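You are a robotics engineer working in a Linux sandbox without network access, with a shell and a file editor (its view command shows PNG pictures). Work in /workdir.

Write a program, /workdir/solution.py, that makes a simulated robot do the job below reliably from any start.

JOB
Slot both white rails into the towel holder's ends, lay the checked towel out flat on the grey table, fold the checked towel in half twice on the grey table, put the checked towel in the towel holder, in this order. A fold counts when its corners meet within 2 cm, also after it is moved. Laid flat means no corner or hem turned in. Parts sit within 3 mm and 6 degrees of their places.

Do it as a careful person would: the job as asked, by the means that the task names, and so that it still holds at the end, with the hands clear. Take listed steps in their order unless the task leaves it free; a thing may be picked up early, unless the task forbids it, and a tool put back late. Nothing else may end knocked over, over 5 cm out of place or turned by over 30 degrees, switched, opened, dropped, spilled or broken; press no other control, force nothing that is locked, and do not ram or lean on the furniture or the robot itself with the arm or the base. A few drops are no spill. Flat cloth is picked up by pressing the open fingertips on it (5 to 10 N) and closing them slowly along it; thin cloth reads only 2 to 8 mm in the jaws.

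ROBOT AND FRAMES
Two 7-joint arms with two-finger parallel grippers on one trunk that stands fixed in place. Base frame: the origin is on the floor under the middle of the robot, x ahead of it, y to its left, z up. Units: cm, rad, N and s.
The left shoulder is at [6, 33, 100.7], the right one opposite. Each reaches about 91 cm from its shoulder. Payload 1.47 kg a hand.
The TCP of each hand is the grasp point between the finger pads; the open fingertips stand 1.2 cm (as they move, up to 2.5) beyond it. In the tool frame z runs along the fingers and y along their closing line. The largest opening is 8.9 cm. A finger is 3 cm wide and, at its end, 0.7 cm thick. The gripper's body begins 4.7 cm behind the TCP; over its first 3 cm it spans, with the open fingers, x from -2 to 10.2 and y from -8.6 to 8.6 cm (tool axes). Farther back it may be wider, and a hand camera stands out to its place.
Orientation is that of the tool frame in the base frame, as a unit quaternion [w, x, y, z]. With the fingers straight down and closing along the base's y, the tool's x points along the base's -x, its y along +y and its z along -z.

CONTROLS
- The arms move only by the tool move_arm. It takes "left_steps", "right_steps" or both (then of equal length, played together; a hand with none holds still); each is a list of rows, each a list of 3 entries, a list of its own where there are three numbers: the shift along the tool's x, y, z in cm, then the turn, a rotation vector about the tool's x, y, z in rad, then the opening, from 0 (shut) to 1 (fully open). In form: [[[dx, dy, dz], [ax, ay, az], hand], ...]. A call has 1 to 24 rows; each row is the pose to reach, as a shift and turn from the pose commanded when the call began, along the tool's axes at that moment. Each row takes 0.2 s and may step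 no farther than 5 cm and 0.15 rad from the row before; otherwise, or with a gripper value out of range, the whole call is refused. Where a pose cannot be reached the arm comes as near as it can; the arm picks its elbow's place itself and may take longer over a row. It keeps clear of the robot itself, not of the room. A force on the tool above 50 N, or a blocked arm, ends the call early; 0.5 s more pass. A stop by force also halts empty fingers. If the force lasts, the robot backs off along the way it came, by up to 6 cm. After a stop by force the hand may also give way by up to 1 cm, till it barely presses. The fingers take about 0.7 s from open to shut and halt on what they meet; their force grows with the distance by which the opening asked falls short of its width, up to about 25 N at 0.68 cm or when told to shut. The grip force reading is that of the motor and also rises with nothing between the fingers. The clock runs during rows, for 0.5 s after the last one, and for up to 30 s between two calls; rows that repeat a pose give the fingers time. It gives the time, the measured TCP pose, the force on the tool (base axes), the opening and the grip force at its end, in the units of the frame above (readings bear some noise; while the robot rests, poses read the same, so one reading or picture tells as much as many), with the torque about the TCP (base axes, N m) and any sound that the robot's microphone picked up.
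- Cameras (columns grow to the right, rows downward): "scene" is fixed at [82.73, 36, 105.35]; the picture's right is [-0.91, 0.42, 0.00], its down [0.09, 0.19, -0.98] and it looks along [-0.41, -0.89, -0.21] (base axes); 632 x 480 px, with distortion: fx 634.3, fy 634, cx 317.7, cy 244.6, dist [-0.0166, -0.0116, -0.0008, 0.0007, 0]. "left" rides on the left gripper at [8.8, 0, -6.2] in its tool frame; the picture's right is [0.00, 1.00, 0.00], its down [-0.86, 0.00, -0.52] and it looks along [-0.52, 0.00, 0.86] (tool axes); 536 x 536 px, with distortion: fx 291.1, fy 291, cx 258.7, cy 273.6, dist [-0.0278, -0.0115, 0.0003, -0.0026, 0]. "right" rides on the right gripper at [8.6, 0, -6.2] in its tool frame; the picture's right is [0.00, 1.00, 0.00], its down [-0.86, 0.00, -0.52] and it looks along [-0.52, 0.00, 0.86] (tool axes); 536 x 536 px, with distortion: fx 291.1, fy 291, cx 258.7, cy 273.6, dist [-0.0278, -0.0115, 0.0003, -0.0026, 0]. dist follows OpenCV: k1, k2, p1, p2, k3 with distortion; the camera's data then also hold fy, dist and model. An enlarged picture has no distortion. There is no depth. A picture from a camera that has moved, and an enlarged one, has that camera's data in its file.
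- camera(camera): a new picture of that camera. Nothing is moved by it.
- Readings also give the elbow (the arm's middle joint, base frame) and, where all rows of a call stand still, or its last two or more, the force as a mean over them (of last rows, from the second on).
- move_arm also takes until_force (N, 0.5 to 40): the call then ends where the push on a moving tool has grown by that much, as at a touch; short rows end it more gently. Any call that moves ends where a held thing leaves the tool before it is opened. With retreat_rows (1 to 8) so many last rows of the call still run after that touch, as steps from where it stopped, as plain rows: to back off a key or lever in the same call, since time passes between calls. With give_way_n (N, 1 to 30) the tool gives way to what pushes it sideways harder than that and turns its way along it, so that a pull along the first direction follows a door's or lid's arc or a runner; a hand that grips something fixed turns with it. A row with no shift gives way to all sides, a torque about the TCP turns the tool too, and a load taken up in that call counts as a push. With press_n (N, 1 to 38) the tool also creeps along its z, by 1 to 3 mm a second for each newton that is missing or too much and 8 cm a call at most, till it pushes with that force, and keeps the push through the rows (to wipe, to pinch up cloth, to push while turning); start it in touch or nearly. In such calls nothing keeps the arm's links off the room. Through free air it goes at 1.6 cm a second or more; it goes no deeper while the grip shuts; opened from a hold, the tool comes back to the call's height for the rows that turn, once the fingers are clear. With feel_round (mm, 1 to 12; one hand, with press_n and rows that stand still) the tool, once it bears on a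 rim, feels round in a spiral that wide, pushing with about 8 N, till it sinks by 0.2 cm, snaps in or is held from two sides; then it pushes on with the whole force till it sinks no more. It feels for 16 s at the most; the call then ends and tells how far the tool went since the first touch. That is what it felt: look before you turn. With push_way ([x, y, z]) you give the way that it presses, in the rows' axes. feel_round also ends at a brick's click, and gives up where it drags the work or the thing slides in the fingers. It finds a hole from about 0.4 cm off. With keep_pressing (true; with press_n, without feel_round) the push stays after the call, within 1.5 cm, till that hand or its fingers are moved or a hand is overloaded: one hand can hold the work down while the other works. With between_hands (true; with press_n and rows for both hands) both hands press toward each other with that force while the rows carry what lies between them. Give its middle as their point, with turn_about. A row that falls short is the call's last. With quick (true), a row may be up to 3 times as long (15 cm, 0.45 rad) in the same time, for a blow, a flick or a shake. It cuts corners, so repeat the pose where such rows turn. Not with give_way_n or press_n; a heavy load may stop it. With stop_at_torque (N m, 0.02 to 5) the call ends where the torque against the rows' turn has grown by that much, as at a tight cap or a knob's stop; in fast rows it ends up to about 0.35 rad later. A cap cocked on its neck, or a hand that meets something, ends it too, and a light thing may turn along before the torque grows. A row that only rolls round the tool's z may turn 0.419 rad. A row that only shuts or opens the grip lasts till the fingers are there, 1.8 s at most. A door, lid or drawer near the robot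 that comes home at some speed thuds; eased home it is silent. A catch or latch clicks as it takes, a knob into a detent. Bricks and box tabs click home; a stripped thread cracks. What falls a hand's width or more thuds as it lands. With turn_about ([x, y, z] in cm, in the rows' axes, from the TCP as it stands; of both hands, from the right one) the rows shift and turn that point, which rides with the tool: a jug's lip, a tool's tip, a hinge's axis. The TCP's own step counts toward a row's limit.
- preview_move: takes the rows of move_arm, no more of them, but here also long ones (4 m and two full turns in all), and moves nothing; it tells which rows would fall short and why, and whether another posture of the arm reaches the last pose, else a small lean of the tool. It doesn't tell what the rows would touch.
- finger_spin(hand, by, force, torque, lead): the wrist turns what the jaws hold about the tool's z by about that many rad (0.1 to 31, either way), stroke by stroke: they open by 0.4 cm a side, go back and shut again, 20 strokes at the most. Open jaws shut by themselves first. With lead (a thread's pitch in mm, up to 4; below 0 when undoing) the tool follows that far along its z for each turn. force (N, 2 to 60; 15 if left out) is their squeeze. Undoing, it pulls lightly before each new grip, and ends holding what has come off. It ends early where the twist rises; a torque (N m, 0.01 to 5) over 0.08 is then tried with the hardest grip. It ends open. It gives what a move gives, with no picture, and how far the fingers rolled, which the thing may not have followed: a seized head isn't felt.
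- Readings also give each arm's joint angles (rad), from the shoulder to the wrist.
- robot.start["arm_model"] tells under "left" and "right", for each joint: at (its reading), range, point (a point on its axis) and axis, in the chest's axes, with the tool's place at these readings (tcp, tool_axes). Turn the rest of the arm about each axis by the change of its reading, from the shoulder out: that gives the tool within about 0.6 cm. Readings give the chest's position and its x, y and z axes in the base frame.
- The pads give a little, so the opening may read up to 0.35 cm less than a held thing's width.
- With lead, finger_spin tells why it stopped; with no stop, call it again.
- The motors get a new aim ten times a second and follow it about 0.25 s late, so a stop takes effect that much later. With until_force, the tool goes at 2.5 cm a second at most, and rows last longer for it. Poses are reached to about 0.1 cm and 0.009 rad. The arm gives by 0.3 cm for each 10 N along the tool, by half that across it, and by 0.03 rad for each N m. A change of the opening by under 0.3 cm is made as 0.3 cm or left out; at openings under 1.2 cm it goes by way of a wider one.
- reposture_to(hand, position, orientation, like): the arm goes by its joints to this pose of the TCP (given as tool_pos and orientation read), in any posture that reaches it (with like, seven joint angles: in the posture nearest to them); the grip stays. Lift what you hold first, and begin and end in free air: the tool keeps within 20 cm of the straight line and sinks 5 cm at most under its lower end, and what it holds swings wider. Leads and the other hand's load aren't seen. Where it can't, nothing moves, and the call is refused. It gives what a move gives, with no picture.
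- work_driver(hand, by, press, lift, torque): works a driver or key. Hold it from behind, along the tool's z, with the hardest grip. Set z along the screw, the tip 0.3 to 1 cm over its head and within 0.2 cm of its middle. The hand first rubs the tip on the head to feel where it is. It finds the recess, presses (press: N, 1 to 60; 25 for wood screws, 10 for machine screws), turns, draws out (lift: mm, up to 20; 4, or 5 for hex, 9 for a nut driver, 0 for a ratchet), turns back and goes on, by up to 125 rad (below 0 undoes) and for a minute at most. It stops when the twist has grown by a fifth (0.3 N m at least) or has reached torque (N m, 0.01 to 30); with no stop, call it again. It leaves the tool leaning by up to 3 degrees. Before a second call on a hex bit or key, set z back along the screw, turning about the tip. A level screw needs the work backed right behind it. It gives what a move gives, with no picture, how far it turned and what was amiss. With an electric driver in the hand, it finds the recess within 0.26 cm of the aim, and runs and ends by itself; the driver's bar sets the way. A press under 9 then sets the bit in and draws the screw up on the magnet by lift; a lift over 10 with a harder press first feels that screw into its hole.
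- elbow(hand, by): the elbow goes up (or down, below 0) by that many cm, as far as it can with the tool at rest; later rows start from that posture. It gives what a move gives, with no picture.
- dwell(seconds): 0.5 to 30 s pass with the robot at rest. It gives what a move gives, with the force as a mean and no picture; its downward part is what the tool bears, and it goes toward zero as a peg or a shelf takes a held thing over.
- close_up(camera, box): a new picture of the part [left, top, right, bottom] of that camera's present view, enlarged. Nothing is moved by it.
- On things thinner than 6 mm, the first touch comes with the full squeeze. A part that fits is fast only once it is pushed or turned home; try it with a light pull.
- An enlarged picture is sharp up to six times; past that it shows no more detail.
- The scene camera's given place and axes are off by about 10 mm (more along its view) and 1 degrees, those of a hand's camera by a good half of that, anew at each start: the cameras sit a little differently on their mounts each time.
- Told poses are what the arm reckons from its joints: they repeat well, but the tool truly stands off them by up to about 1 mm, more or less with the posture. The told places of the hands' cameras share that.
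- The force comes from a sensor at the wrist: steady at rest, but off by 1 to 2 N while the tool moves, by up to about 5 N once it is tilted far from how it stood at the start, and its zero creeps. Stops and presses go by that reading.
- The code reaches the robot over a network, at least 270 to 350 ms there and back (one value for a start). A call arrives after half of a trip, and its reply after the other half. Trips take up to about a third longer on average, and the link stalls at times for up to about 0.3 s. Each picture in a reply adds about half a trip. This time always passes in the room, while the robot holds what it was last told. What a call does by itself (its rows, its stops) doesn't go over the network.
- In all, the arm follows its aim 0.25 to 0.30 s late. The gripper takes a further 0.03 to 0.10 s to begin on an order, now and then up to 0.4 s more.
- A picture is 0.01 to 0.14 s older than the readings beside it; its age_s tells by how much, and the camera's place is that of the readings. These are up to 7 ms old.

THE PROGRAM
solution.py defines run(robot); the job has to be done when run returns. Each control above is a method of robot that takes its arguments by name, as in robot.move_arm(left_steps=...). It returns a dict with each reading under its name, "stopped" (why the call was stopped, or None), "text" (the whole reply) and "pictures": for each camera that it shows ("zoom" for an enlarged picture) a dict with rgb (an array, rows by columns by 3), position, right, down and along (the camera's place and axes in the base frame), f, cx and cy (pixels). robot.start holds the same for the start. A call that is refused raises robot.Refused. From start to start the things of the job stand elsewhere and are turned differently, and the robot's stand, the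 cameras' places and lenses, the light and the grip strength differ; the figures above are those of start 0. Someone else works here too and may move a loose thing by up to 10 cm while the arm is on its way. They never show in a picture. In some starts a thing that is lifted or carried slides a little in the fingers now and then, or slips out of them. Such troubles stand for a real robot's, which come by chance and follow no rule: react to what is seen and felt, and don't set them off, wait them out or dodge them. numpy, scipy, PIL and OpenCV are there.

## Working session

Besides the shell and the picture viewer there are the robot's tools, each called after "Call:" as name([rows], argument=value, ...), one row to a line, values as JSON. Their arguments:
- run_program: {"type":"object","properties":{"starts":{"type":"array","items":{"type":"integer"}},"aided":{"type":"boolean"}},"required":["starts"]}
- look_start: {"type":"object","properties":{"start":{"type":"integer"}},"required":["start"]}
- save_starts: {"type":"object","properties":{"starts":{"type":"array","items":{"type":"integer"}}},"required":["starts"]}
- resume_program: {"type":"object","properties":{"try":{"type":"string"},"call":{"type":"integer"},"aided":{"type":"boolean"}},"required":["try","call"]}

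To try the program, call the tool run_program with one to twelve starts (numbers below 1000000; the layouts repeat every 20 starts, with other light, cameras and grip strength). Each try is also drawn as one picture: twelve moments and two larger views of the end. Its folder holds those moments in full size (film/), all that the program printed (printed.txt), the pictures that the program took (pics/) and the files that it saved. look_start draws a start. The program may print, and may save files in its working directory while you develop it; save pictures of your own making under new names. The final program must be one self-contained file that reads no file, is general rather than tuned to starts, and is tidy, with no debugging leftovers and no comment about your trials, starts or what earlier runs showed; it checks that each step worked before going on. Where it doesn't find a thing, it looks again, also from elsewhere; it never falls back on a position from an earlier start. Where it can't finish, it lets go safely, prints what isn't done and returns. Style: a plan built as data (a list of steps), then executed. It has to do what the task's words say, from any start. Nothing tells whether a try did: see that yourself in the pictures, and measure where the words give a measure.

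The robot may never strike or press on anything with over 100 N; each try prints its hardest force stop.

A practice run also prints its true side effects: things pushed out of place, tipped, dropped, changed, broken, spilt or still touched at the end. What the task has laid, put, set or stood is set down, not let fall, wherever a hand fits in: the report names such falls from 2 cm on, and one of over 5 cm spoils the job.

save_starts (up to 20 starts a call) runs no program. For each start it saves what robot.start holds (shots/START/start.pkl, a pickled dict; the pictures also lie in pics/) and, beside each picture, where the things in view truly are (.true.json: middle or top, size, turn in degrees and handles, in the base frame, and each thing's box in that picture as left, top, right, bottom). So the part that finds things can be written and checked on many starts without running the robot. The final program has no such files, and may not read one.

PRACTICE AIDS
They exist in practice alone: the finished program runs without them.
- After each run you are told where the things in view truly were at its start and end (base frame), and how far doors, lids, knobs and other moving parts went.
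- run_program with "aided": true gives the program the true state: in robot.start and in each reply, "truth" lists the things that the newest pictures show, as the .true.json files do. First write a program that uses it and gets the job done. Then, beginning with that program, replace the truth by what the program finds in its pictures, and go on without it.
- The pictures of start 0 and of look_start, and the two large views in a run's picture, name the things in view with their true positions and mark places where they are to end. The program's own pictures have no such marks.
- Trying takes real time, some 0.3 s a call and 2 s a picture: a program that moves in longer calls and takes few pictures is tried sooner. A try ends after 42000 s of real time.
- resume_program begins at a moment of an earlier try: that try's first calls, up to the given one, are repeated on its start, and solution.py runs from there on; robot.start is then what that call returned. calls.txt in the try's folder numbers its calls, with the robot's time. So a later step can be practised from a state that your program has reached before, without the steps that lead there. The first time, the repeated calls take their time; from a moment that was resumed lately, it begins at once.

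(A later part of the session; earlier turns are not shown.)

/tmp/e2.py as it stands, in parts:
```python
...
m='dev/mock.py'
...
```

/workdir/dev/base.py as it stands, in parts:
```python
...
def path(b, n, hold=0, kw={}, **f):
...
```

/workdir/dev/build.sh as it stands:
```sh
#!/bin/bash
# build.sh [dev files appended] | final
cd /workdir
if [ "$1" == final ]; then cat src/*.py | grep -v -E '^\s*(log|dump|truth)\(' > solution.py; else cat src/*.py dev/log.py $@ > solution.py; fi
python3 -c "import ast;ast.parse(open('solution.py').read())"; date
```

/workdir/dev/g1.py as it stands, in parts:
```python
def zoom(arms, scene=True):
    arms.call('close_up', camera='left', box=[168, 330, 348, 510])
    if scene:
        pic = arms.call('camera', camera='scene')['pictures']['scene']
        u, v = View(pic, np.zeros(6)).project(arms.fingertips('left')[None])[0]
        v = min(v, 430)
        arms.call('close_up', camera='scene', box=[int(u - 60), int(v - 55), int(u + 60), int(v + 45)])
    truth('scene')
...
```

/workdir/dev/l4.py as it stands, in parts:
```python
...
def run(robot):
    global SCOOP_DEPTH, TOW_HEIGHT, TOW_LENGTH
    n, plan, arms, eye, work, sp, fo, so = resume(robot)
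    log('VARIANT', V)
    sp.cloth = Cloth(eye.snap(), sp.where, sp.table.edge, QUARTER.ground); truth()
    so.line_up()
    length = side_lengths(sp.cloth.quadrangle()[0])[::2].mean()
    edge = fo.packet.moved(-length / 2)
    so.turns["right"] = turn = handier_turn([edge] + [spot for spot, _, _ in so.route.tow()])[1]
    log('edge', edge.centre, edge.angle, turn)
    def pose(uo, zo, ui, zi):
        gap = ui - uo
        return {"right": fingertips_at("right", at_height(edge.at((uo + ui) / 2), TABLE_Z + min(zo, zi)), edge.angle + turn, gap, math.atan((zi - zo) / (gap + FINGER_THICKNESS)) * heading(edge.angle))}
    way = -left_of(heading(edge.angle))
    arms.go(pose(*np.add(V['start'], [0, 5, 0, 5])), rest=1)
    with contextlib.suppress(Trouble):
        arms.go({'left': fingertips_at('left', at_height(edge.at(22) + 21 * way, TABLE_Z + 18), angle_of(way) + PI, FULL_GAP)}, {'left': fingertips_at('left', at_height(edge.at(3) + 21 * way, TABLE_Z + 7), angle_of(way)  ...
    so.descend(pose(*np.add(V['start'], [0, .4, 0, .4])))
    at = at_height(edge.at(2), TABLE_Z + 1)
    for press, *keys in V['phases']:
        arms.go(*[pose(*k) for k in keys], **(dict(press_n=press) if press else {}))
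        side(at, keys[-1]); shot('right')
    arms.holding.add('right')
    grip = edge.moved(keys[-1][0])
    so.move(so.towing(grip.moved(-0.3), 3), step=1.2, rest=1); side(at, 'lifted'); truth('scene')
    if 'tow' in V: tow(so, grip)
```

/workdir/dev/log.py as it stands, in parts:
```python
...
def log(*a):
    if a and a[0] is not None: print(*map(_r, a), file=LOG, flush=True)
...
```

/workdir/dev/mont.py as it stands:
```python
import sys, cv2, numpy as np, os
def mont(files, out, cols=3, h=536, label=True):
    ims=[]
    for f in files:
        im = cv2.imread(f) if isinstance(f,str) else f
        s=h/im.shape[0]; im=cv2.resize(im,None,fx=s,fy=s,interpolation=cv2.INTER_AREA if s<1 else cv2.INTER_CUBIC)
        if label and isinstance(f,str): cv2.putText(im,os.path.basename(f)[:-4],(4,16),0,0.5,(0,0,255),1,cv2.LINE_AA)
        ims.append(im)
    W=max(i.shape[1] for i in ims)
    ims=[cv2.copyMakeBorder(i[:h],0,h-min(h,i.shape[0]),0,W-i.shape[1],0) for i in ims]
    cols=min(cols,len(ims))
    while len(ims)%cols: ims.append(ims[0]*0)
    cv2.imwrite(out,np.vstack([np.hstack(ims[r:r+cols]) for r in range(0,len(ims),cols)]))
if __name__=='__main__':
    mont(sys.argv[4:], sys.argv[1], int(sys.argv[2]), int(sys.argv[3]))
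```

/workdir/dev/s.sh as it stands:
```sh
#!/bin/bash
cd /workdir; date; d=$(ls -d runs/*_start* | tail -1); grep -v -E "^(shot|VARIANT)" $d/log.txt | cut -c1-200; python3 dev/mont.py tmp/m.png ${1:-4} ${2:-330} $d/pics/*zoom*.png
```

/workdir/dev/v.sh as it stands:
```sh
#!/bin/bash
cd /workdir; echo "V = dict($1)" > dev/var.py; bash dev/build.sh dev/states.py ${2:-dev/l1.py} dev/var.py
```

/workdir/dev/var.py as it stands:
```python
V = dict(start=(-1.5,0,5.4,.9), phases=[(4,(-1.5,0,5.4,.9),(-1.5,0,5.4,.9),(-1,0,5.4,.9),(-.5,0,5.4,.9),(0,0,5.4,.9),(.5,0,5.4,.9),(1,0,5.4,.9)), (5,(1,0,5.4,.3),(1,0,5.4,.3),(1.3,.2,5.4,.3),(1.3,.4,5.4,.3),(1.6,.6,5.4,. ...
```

View /workdir/tmp/m.png

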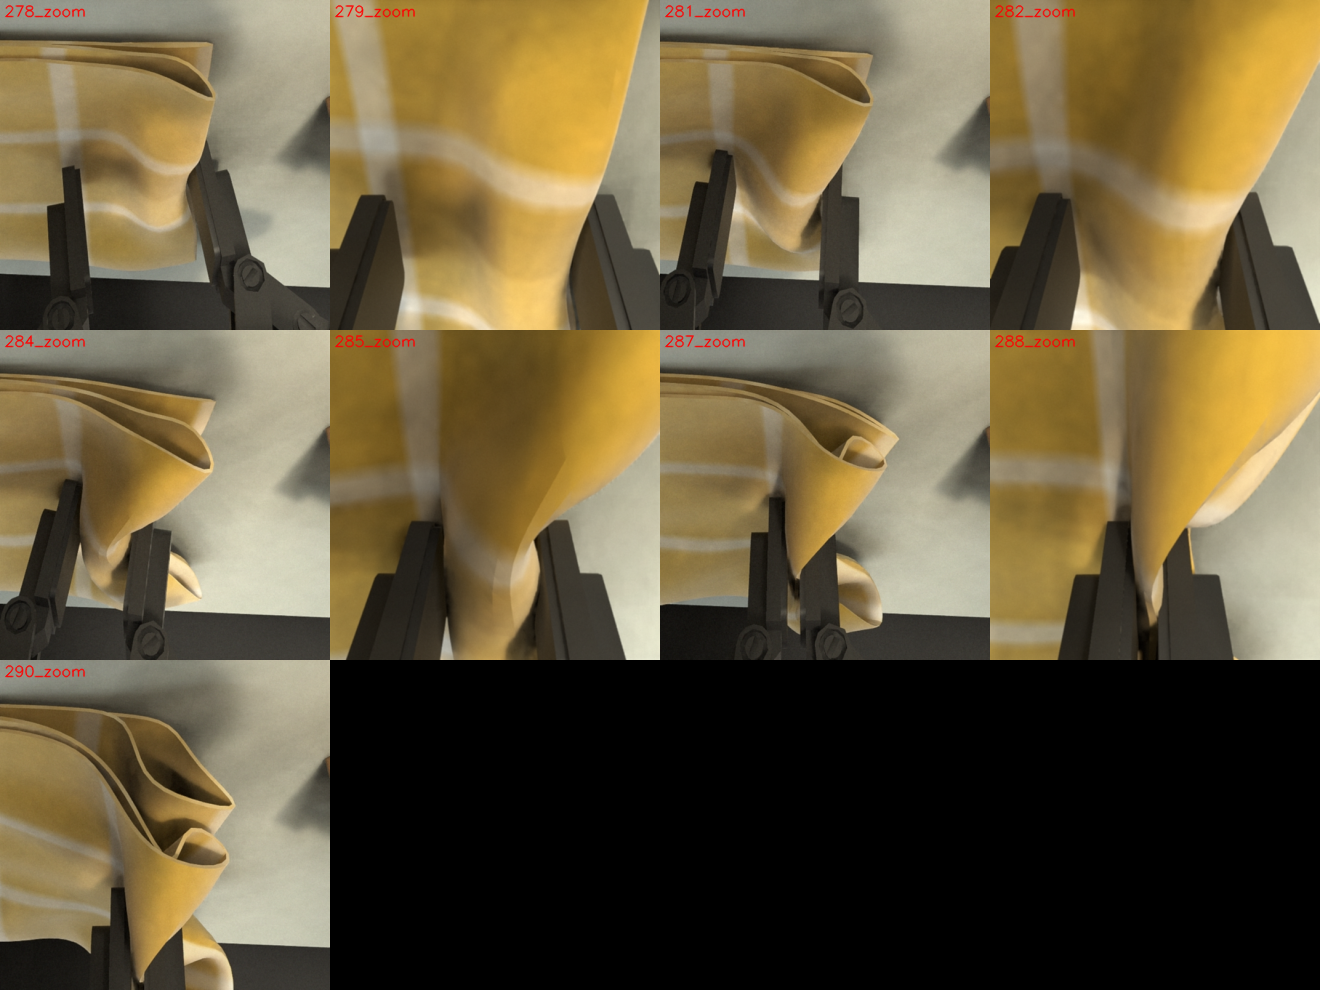

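```bash
cd /workdir
sed -i 's/edge.at(3) + 21 \* way/edge.at(-5) + 21 * way/' dev/l4.py; bash dev/v.sh "start=(-1.5,0,4.4,.3), phases=[(5,(-1.5,0,4.4,.3),(-1.5,0,4.4,.3),(-1,0,4.4,.3),(-.5,0,4.4,.3),(0,0,4.4,.3),(.5,0,4.4,.3)), (5,(.5,0.1,4.4,.3),(.8,.3,4.4,.3),(.8,.5,4.4,.3),(1.1,.7,4.4,.3),(1.1,.9,4.4,.3)), (5,(1.4,1,4.4,.3),(1.7,1,4.4,.3),(2,.8,4.4,.3),(2.3,.5,4.4,.3)), (5,(2.7,.2,4.4,.3),(3.1,.05,4.4,.3),(4.2,0.2,4.2,.3),(4.2,0.2,4.2,.3))]" dev/l4.py
```

```text
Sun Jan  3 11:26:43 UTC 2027
```

Call:
resume_program(try="094_start319", call=225, aided=true)

```text
start 319: the program ran to its end; ended at 639 s after 20 calls; force stops 0; side effects: glass towel is still touched; picture: runs/098_start319/film.png
truly, at the start (base frame, cm): towel holder middle [47.1, -39.7, 76.5], turned -130.0 degrees; white rail middle [49.4, -36.9, 76.9], turned -40.0 degrees; white rail middle [44.8, -42.5, 76.9], turned -40.0 degrees; checked towel middle [51.0, -5.2, 76.3], its own corners [[41.2, -6.8, 74.1], [47.9, -14.6, 74.9], [64.2, 3.3, 74.1], [45.2, -8.6, 78.7]], 18% lying open; grey table top [63.5, -18.0, 74.0], turned 90.0 degrees; towel holder top [47.1, -39.7, 74.8], turned -130.0 degrees; laundry tub middle [58.5, 35.0, 78.2], turned -79.0 degrees
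truly, at the end (base frame, cm): towel holder middle [46.8, -40.1, 76.5], turned -130.0 degrees; white rail middle [34.8, -30.2, 76.9], turned 50.0 degrees; white rail middle [58.8, -50.0, 76.9], turned 51.0 degrees; checked towel middle [34.8, -4.2, 74.6], its own corners [[41.5, 7.6, 74.6], [40.8, 7.6, 74.1], [42.0, 7.8, 74.1], [42.3, 6.9, 74.4]], 26% lying open; grey table top [63.5, -18.0, 74.0], turned 90.0 degrees; towel holder top [46.8, -40.1, 74.8], turned -130.0 degrees
```

```bash
cd /workdir; bash dev/s.sh 5 300
```

```text
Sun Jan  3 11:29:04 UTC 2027
   TRUTH [[-0.1, 0.2, 0.6], [-0.9, 0.1, 0.1], [0.4, 0.4, 0.1], [0.6, -0.5, 0.4]] [41.25  7.45] 0.27 75.9 pairs [1.1 1.2 0.9 1.  0.7 1.6]
route [ 46.7  -40.29] 140.81 -0.75 [34.5  -5.35] 1.69
at gate? [0.09, -0.21] -0.01
edge [ 36.16 -16.75] 1.7 1.57
side [0.5, 0, 4.4, 0.3] 626.3 [ 36.01 -14.36  74.31] 3.72 [ 0.9 -1.8  5.2]
side [1.1, 0.9, 4.4, 0.3] 629.8 [ 35.83 -13.89  74.67] 3.23 [0.6 0.1 5.6]
side [2.3, 0.5, 4.4, 0.3] 632.5 [ 35.73 -13.51  74.48] 2.09 [ 0.6 -1.6  5.4]
side [4.2, 0.2, 4.2, 0.3] 635.3 [ 35.57 -12.61  74.39] 1.16 [-0.1 -1.9  5.6]
  moved 637.9 [['right', array([ 35.53, -12.91,  76.88]), 1.16]]
side lifted 637.9 [ 35.53 -12.91  76.88] 1.16 [ 0.2 -0.2 -0.2]
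   TRUTH [[-0.1, 0.1, 0.6], [-0.9, 0.1, 0.1], [0.4, 0.3, 0.1], [0.6, -0.6, 0.4]] [41.65  7.47] 0.26 78.5 pairs [1.1 1.2 0.9 1.  0.7 1.7]
```

View /workdir/tmp/m.png

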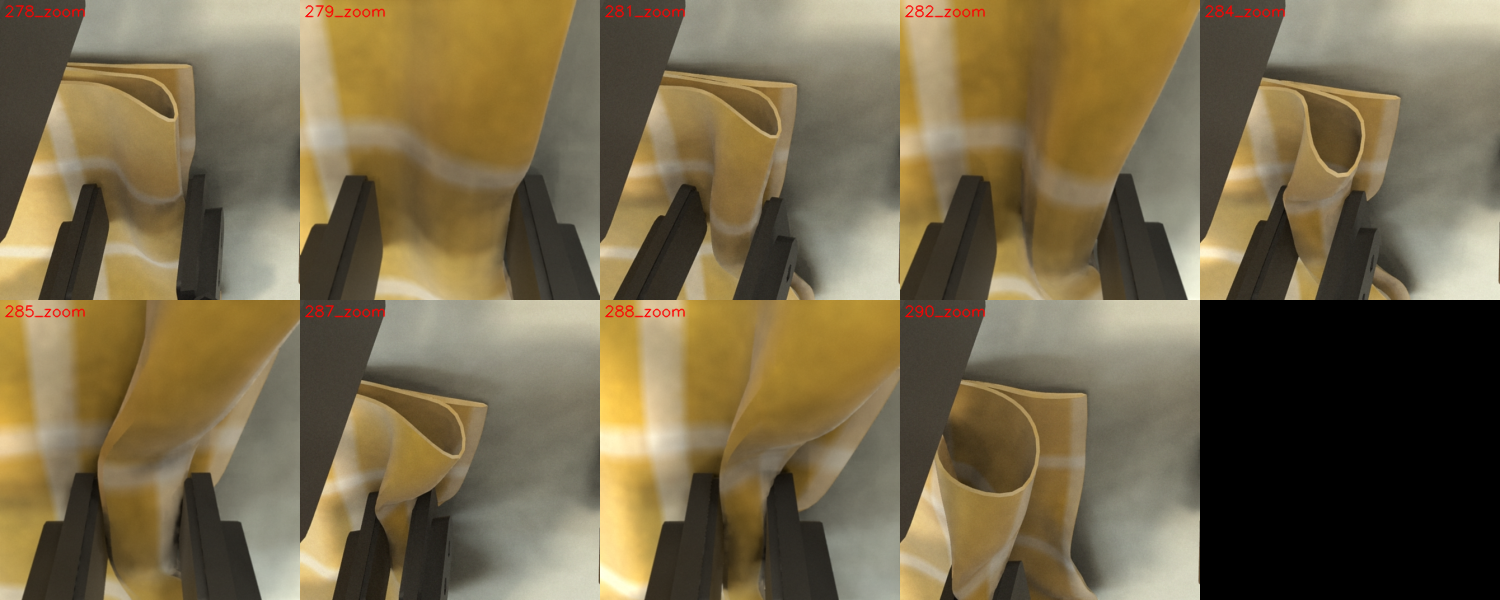

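```bash
cd /workdir; cat > dev/u15.py <<'EOF'
import re,glob,sys
for d in sorted(sum((glob.glob(f'runs/{p}_*') for p in sys.argv[1:]),[])):
    try: L=open(d+'/log.txt').read().splitlines()
    except: continue
    for i,l in enumerate(L):
        if l.startswith('STEP gather'):
            sp=lambda x: max(map(float,re.findall(r'[\d.]+',x.split('pairs')[1])))
            out=[[sp(x) for x in L[:i] if 'TRUTH' in x][-1:]]
            for x in L[i+1:i+45]:
                if x.startswith('scoop '): out.append('g'+x.split()[-1]+'@'+x.split(']')[0].split()[-1][-4:])
                if 'TRUTH' in x: out.append(sp(x))
                if x.startswith('  moved') and 'right' in x: out.append('w'+x.split()[-1].strip(']'))
                if x.startswith('stow force'): out.append('F'+x.strip(' ]').split()[-1])
                if x.startswith('TROUBLE'): out.append(x[8:50]); break
                if x.startswith('STEP take'): break
            print(d[5:], [x.split(']')[1].split()[1] for x in L[:i] if x.startswith('route')][-1:], *out)
EOF
python3 dev/u15.py '07[89]' '08*' '09[0-4]'
```

```text
078_start228 ['-0.85'] [1.1] g0.72@4.21 1.3 w0.72 1.2 w0.72 1.3 w0.67 F0.3 1.1 1.1
078_start235 ['0.95'] [1.4] g0.89@4.57 1.3 w0.79 1.3 w0.79 1.1 w0.77 F5.6 1.5 1.5
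081_start243 ['0.0'] [1.3] g1.36@4.27 1.4 w1.36 3.6 w1.36 12.6 w1.36 F0.3 12.9 13.7 Trouble("the towel's corners do not meet")
081_start250 ['-1.05'] [1.8] g0.84@4.39 1.7 w0.72 1.8 w0.72 2.2 w0.72 F5.4 2.3 2.3
082_start267 ['-0.35'] [2.8] g0.88@4.49 2.8 w0.54 2.9 w0.54 3.0 w0.61 F4.4 3.0 3.0 Trouble("the towel's corners do not meet")
082_start272 ['0.85'] [2.9] g1.32@4.35 2.9 Trouble('move_arm was refused: row 1 steps
082_start272 ['0.85'] [2.9] g1.32@4.37 2.9 Trouble('move_arm was refused: row 1 steps
082_start272 ['0.85'] [2.8] g0.64@4.17 2.9 w0.55 2.9 w0.55 2.9 w0.53 F8.4 2.9 2.9
084_start283 ['0.0'] [1.4] g1.25@4.36 1.4 Missed('the jaws did not catch the layers 
091_start300 ['1.1'] [1.4] g0.84@4.35 w0.56 1.4 w0.59 1.3 w0.59 F4.2 1.5 1.6
091_start303 ['0.0'] [1.4] g0.92@4.23 w0.79 1.4 w0.79 1.4 w0.79 F4. 1.4 1.4
091_start306 ['0.0'] [1.0] g0.77@4.28 w0.67 1.0 w0.67 1.4 w0.67 F2.2 1.5 1.4 Trouble("the towel's corners do not meet")
091_start311 ['1.35'] [1.5] g0.72@4.21 w0.72 1.4 w0.72 1.4 w0.68 F0.8 1.6 1.7 Trouble("the towel's corners do not meet")
094_start312 ['0.85'] [1.6] g0.63@4.51 w0.24 3.6 w0.24 10.1 w0.24 F8.4 7.3 7.4 Trouble("the towel's corners do not meet")
094_start312 ['0.85'] [3.0] g0.8@4.33 w0.77 3.1 w0.77 3.2 w0.73 F-0.3 1.5 1.4
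094_start313 ['0.0'] [3.2] g0.84@4.44 w0.56 3.2 w0.56 3.2 w0.59 F8.8 3.1 3.1 Trouble("the towel's corners do not meet")
094_start314 ['0.0'] [1.5] g0.7@4.18 w0.67 1.5 w0.67 1.4 w0.67 F0.5 1.4 1.5
094_start315 ['0.95'] [1.4] g0.48@4.59 w0.24 1.5 w0.24 3.8 w0.24 F9.4 3.6 3.7 Trouble("the towel's corners do not meet")
094_start316 ['0.45'] [1.2] g0.89@4.46 w0.68 1.2 w0.68 1.2 w0.68 F8.9 1.3 1.4
094_start317 ['1.15'] [1.2] g0.71@4.23 w0.67 1.2 w0.67 1.4 w0.67 F0.4 1.4 1.4
094_start318 ['0.2'] [4.6] g1.15@4.32 4.4 g0.77@4.26 w0.66 4.4 w0.66 5.2 w0.66 F0.3 5.3 5.3
094_start319 ['-0.75'] [1.6] g0.24@4.65 1.7 g0.99@4.23 w0.69 3.5 w0.69 4.3 w0.69 F2.4 4.7 4.4
094_start320 ['1.1'] [2.8] g0.68@74.2 w0.64 2.9 w0.64 2.9 w0.6 F0.7 2.8 2.8 Trouble("the towel's corners do not meet")
094_start321 ['0.75'] [1.7] g0.92@4.31 w0.71 1.6 w0.71 4.3 w0.76 F9. 13.3 13.3
094_start322 ['0.0'] [6.0] g1.2@4.33 6.0 g0.76@4.27 w0.72 5.9 w0.72 5.8 w0.72 F3.5 5.9 5.9 Trouble("the towel's corners do not meet")
094_start323 ['0.0'] [1.4] g0.76@4.17 w0.72 1.4 w0.72 2.8 w0.72 F0.4 2.8 2.8
```

```bash
cd /workdir; sed -i 's/edge.at(-5) + 21 \* way/edge.at(-2) + 21 * way/; s/TABLE_Z + 7), angle_of/TABLE_Z + 4), angle_of/' dev/l4.py; bash dev/v.sh "start=(-1.5,0,5.4,.9), phases=[(4,(-1.5,0,5.4,.9),(-1.5,0,5.4,.9),(-1,0,5.4,.9),(-.5,0,5.4,.9),(0,0,5.4,.9),(.5,0,5.4,.9),(1,0,5.4,.9)), (5,(1,0,5.4,.3),(1,0,5.4,.3),(1.3,.2,5.4,.3),(1.3,.4,5.4,.3),(1.6,.6,5.4,.3),(1.6,.8,5.4,.3)), (5,(1.9,.9,5.4,.3),(2.2,1,5.4,.3),(2.5,1,5.4,.3),(2.9,.8,5.4,.3)), (5,(3.3,.5,5.4,.3),(3.7,.3,5.4,.3),(4.1,.2,5.4,.3)),(5,(4.1,.2,5.4,.3),(5.2,0.2,5.2,.3),(5.2,0.2,5.2,.3))]" dev/l4.py
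```

```text
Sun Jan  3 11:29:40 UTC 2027
```

Call:
resume_program(try="094_start319", call=225, aided=true)

```text
start 319: the program ran to its end; ended at 642 s after 23 calls; force stops 0; side effects: glass towel is still touched; picture: runs/099_start319/film.png
truly, at the start (base frame, cm): towel holder middle [47.1, -39.7, 76.5], turned -130.0 degrees; white rail middle [49.4, -36.9, 76.9], turned -40.0 degrees; white rail middle [44.8, -42.5, 76.9], turned -40.0 degrees; checked towel middle [51.0, -5.2, 76.3], its own corners [[41.2, -6.8, 74.1], [47.9, -14.6, 74.9], [64.2, 3.3, 74.1], [45.2, -8.6, 78.7]], 18% lying open; grey table top [63.5, -18.0, 74.0], turned 90.0 degrees; towel holder top [47.1, -39.7, 74.8], turned -130.0 degrees; laundry tub middle [58.5, 35.0, 78.2], turned -79.0 degrees
truly, at the end (base frame, cm): towel holder middle [46.8, -40.1, 76.5], turned -130.0 degrees; white rail middle [34.8, -30.2, 76.9], turned 50.0 degrees; white rail middle [58.8, -50.0, 76.9], turned 51.0 degrees; checked towel middle [34.9, -4.6, 74.9], its own corners [[41.2, 7.3, 74.6], [40.5, 7.4, 74.1], [41.7, 7.6, 74.1], [42.0, 6.6, 74.4]], 26% lying open; grey table top [63.5, -18.0, 74.0], turned 90.0 degrees
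```

```bash
cd /workdir; cat > dev/s.sh <<'EOF'
#!/bin/bash
cd /workdir; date; d=$(ls -d runs/*_start* | tail -1); grep -v -E "^(shot|VARIANT|route|at gate|edge)" $d/log.txt | cut -c1-200; rm -rf tmp/z; mkdir -p tmp/z
python3 -c "
import cv2,glob,os
for f in glob.glob('$d/pics/*zoom*.png'): cv2.imwrite('tmp/z/'+os.path.basename(f), cv2.imread(f)[::-1,::-1])"
python3 dev/mont.py tmp/m.png ${1:-4} ${2:-330} tmp/z/*.png
EOF
bash dev/s.sh 6 260
```

```text
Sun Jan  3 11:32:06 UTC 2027
   TRUTH [[-0.1, 0.2, 0.6], [-0.9, 0.1, 0.1], [0.4, 0.4, 0.1], [0.6, -0.5, 0.4]] [41.25  7.45] 0.27 75.9 pairs [1.1 1.2 0.9 1.  0.7 1.6]
side [1, 0, 5.4, 0.9] 626.6 [ 35.77 -13.72  74.61] 4.48 [ 0.5 -2.   3. ]
side [1.6, 0.8, 5.4, 0.3] 630.2 [ 35.7  -13.    74.62] 3.72 [-1.   0.6  7. ]
side [2.9, 0.8, 5.4, 0.3] 632.9 [ 35.69 -12.68  74.62] 2.48 [0.8 0.4 5. ]
side [4.1, 0.2, 5.4, 0.3] 635.3 [ 35.53 -12.14  74.32] 1.4 [ 0.  -1.3  4.6]
side [5.2, 0.2, 5.2, 0.3] 637.8 [ 35.44 -11.61  74.31] 0.64 [ 0.3 -1.   3.8]
  moved 640.5 [['right', array([ 35.55, -11.89,  76.87]), 0.64]]
side lifted 640.5 [ 35.55 -11.89  76.87] 0.64 [ 0.1  0.1 -0.3]
   TRUTH [[-0.1, 0.1, 0.6], [-0.9, 0.2, 0.1], [0.4, 0.4, 0.1], [0.6, -0.6, 0.4]] [41.35  7.22] 0.26 80.0 pairs [1.1 1.2 0.9 1.1 0.8 1.7]
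```

View /workdir/tmp/m.png

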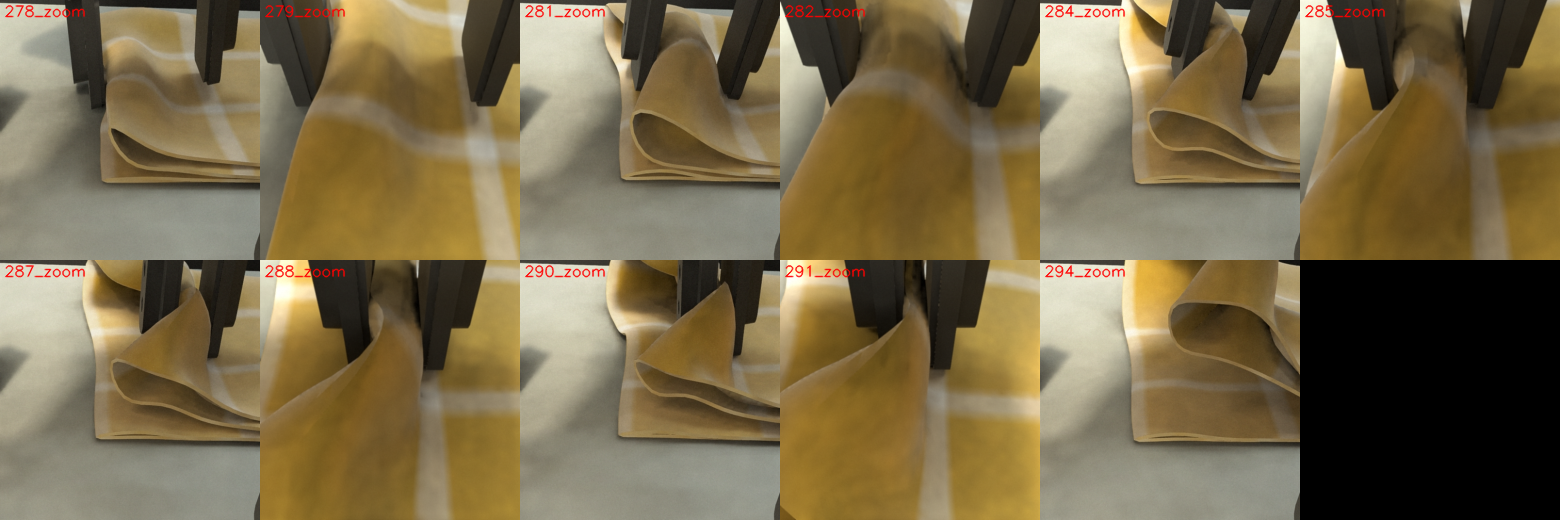

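```bash
cd /workdir; cat > dev/sc.py <<'EOF'
import re,glob,sys,cv2,os,shutil
shutil.rmtree('tmp/z',ignore_errors=True); os.makedirs('tmp/z')
for d in sorted(sum((glob.glob(f'runs/{p}') for p in sys.argv[1:]),[])):
    calls=[l.split() for l in open(d+'/calls.txt') if re.match(r'\d+ ',l)]
    zs=sorted(glob.glob(d+'/pics/*zoom.png')); cu=[float(c[1]) for c in calls if c[3]=='close_up']
    for l in open(d+'/log.txt'):
        if l.startswith('shot scoop'):
            t=float(l.split()[3]); k=min(range(len(cu)),key=lambda k:abs(cu[k]-t))
            cv2.imwrite(f"tmp/z/{d[-3:]}_{int(t):04d}_{l.split()[-1]}.png", cv2.imread(zs[k])[::-1,::-1])
EOF
python3 dev/sc.py '094_start31[245679]' '094_start32[13]' '091_start306'; python3 dev/mont.py tmp/m.png 8 195 tmp/z/*.png
```

```text
(no output)
```

View /workdir/tmp/m.png

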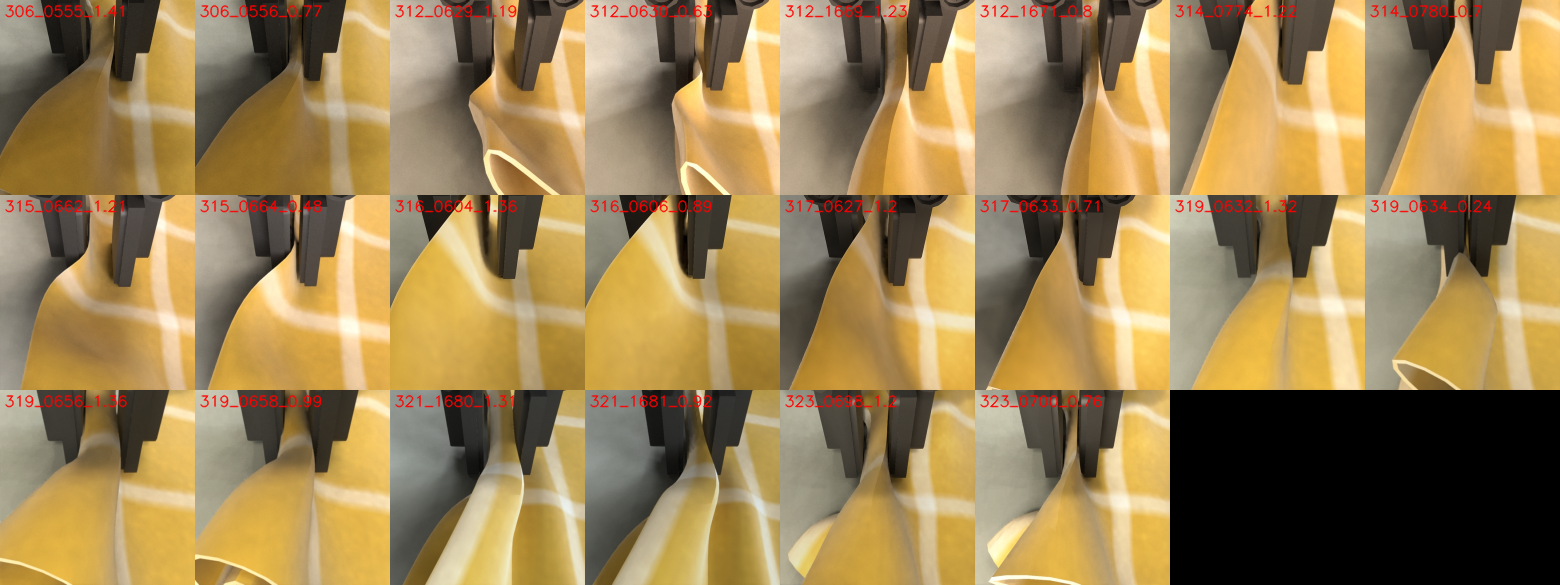

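```bash
cd /workdir; cat >> dev/l4.py <<'EOF'
def two(ui, uo, mid, zo=.4, zi=.7):
    return dict(start=(-1.5, 0, ui, .3), phases=[(7, *[(u, 0, ui, .3) for u in (-1.5, -1.5, -1.5, -1, -.5, 0, .4, .8, 1.2)]), (7, *[(u, 0, ui, .3) for u in np.linspace(1.6, uo, 4)]),
        (0, (uo, zo + .3, ui, zi + .45), (uo, zo + .3, ui, zi + .45), (mid - .7, zo + .3, mid + .7, zi + .3), (mid, zo + .3, mid, zo + .4), (mid, zo + .3, mid, zo + .4))])
EOF
bash dev/v.sh "**two(5.0, 2.9, 3.8)" dev/l4.py
```

```text
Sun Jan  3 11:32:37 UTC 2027
```

Call:
resume_program(try="094_start319", call=225, aided=true)

```text
start 319: the program ran to its end; ended at 637 s after 17 calls; force stops 0; side effects: glass towel is still touched; picture: runs/100_start319/film.png
truly, at the start (base frame, cm): towel holder middle [47.1, -39.7, 76.5], turned -130.0 degrees; white rail middle [49.4, -36.9, 76.9], turned -40.0 degrees; white rail middle [44.8, -42.5, 76.9], turned -40.0 degrees; checked towel middle [51.0, -5.2, 76.3], its own corners [[41.2, -6.8, 74.1], [47.9, -14.6, 74.9], [64.2, 3.3, 74.1], [45.2, -8.6, 78.7]], 18% lying open; grey table top [63.5, -18.0, 74.0], turned 90.0 degrees; towel holder top [47.1, -39.7, 74.8], turned -130.0 degrees; laundry tub middle [58.5, 35.0, 78.2], turned -79.0 degrees
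truly, at the end (base frame, cm): towel holder middle [46.8, -40.1, 76.5], turned -130.0 degrees; white rail middle [34.8, -30.2, 76.9], turned 50.0 degrees; white rail middle [58.8, -50.0, 76.9], turned 51.0 degrees; checked towel middle [35.0, -6.0, 75.1], its own corners [[41.3, 5.5, 74.6], [40.6, 5.7, 74.1], [41.8, 6.0, 74.1], [42.1, 5.0, 74.4]], 23% lying open; grey table top [63.5, -18.0, 74.0], turned 90.0 degrees
```

```bash
cd /workdir; bash dev/s.sh 4 330
```

```text
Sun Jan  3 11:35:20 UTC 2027
   TRUTH [[-0.1, 0.2, 0.6], [-0.9, 0.1, 0.1], [0.4, 0.4, 0.1], [0.6, -0.5, 0.4]] [41.25  7.45] 0.27 75.9 pairs [1.1 1.2 0.9 1.  0.7 1.6]
side [1.2, 0, 5.0, 0.3] 626.9 [ 35.98 -13.76  74.31] 3.84 [ 0.3 -3.6  8. ]
side [2.9, 0, 5.0, 0.3] 630.1 [ 35.66 -12.77  74.25] 2.09 [ 0.4 -2.8  6.9]
side [3.8, 0.7, 3.8, 0.8] 633.6 [ 35.57 -12.83  74.71] 0.8 [-0.3  0.5  4.7]
  moved 636.0 [['right', array([ 35.59, -13.33,  76.87]), 0.69]]
side lifted 636.0 [ 35.59 -13.33  76.87] 0.69 [ 0.1 -0.4 -0.1]
   TRUTH [[-0.2, -0.0, 0.6], [-0.9, 0.2, 0.1], [0.3, 0.5, 0.1], [0.6, -0.5, 0.4]] [41.45  5.55] 0.23 79.5 pairs [1.  1.2 0.9 1.1 0.9 1.7]
```

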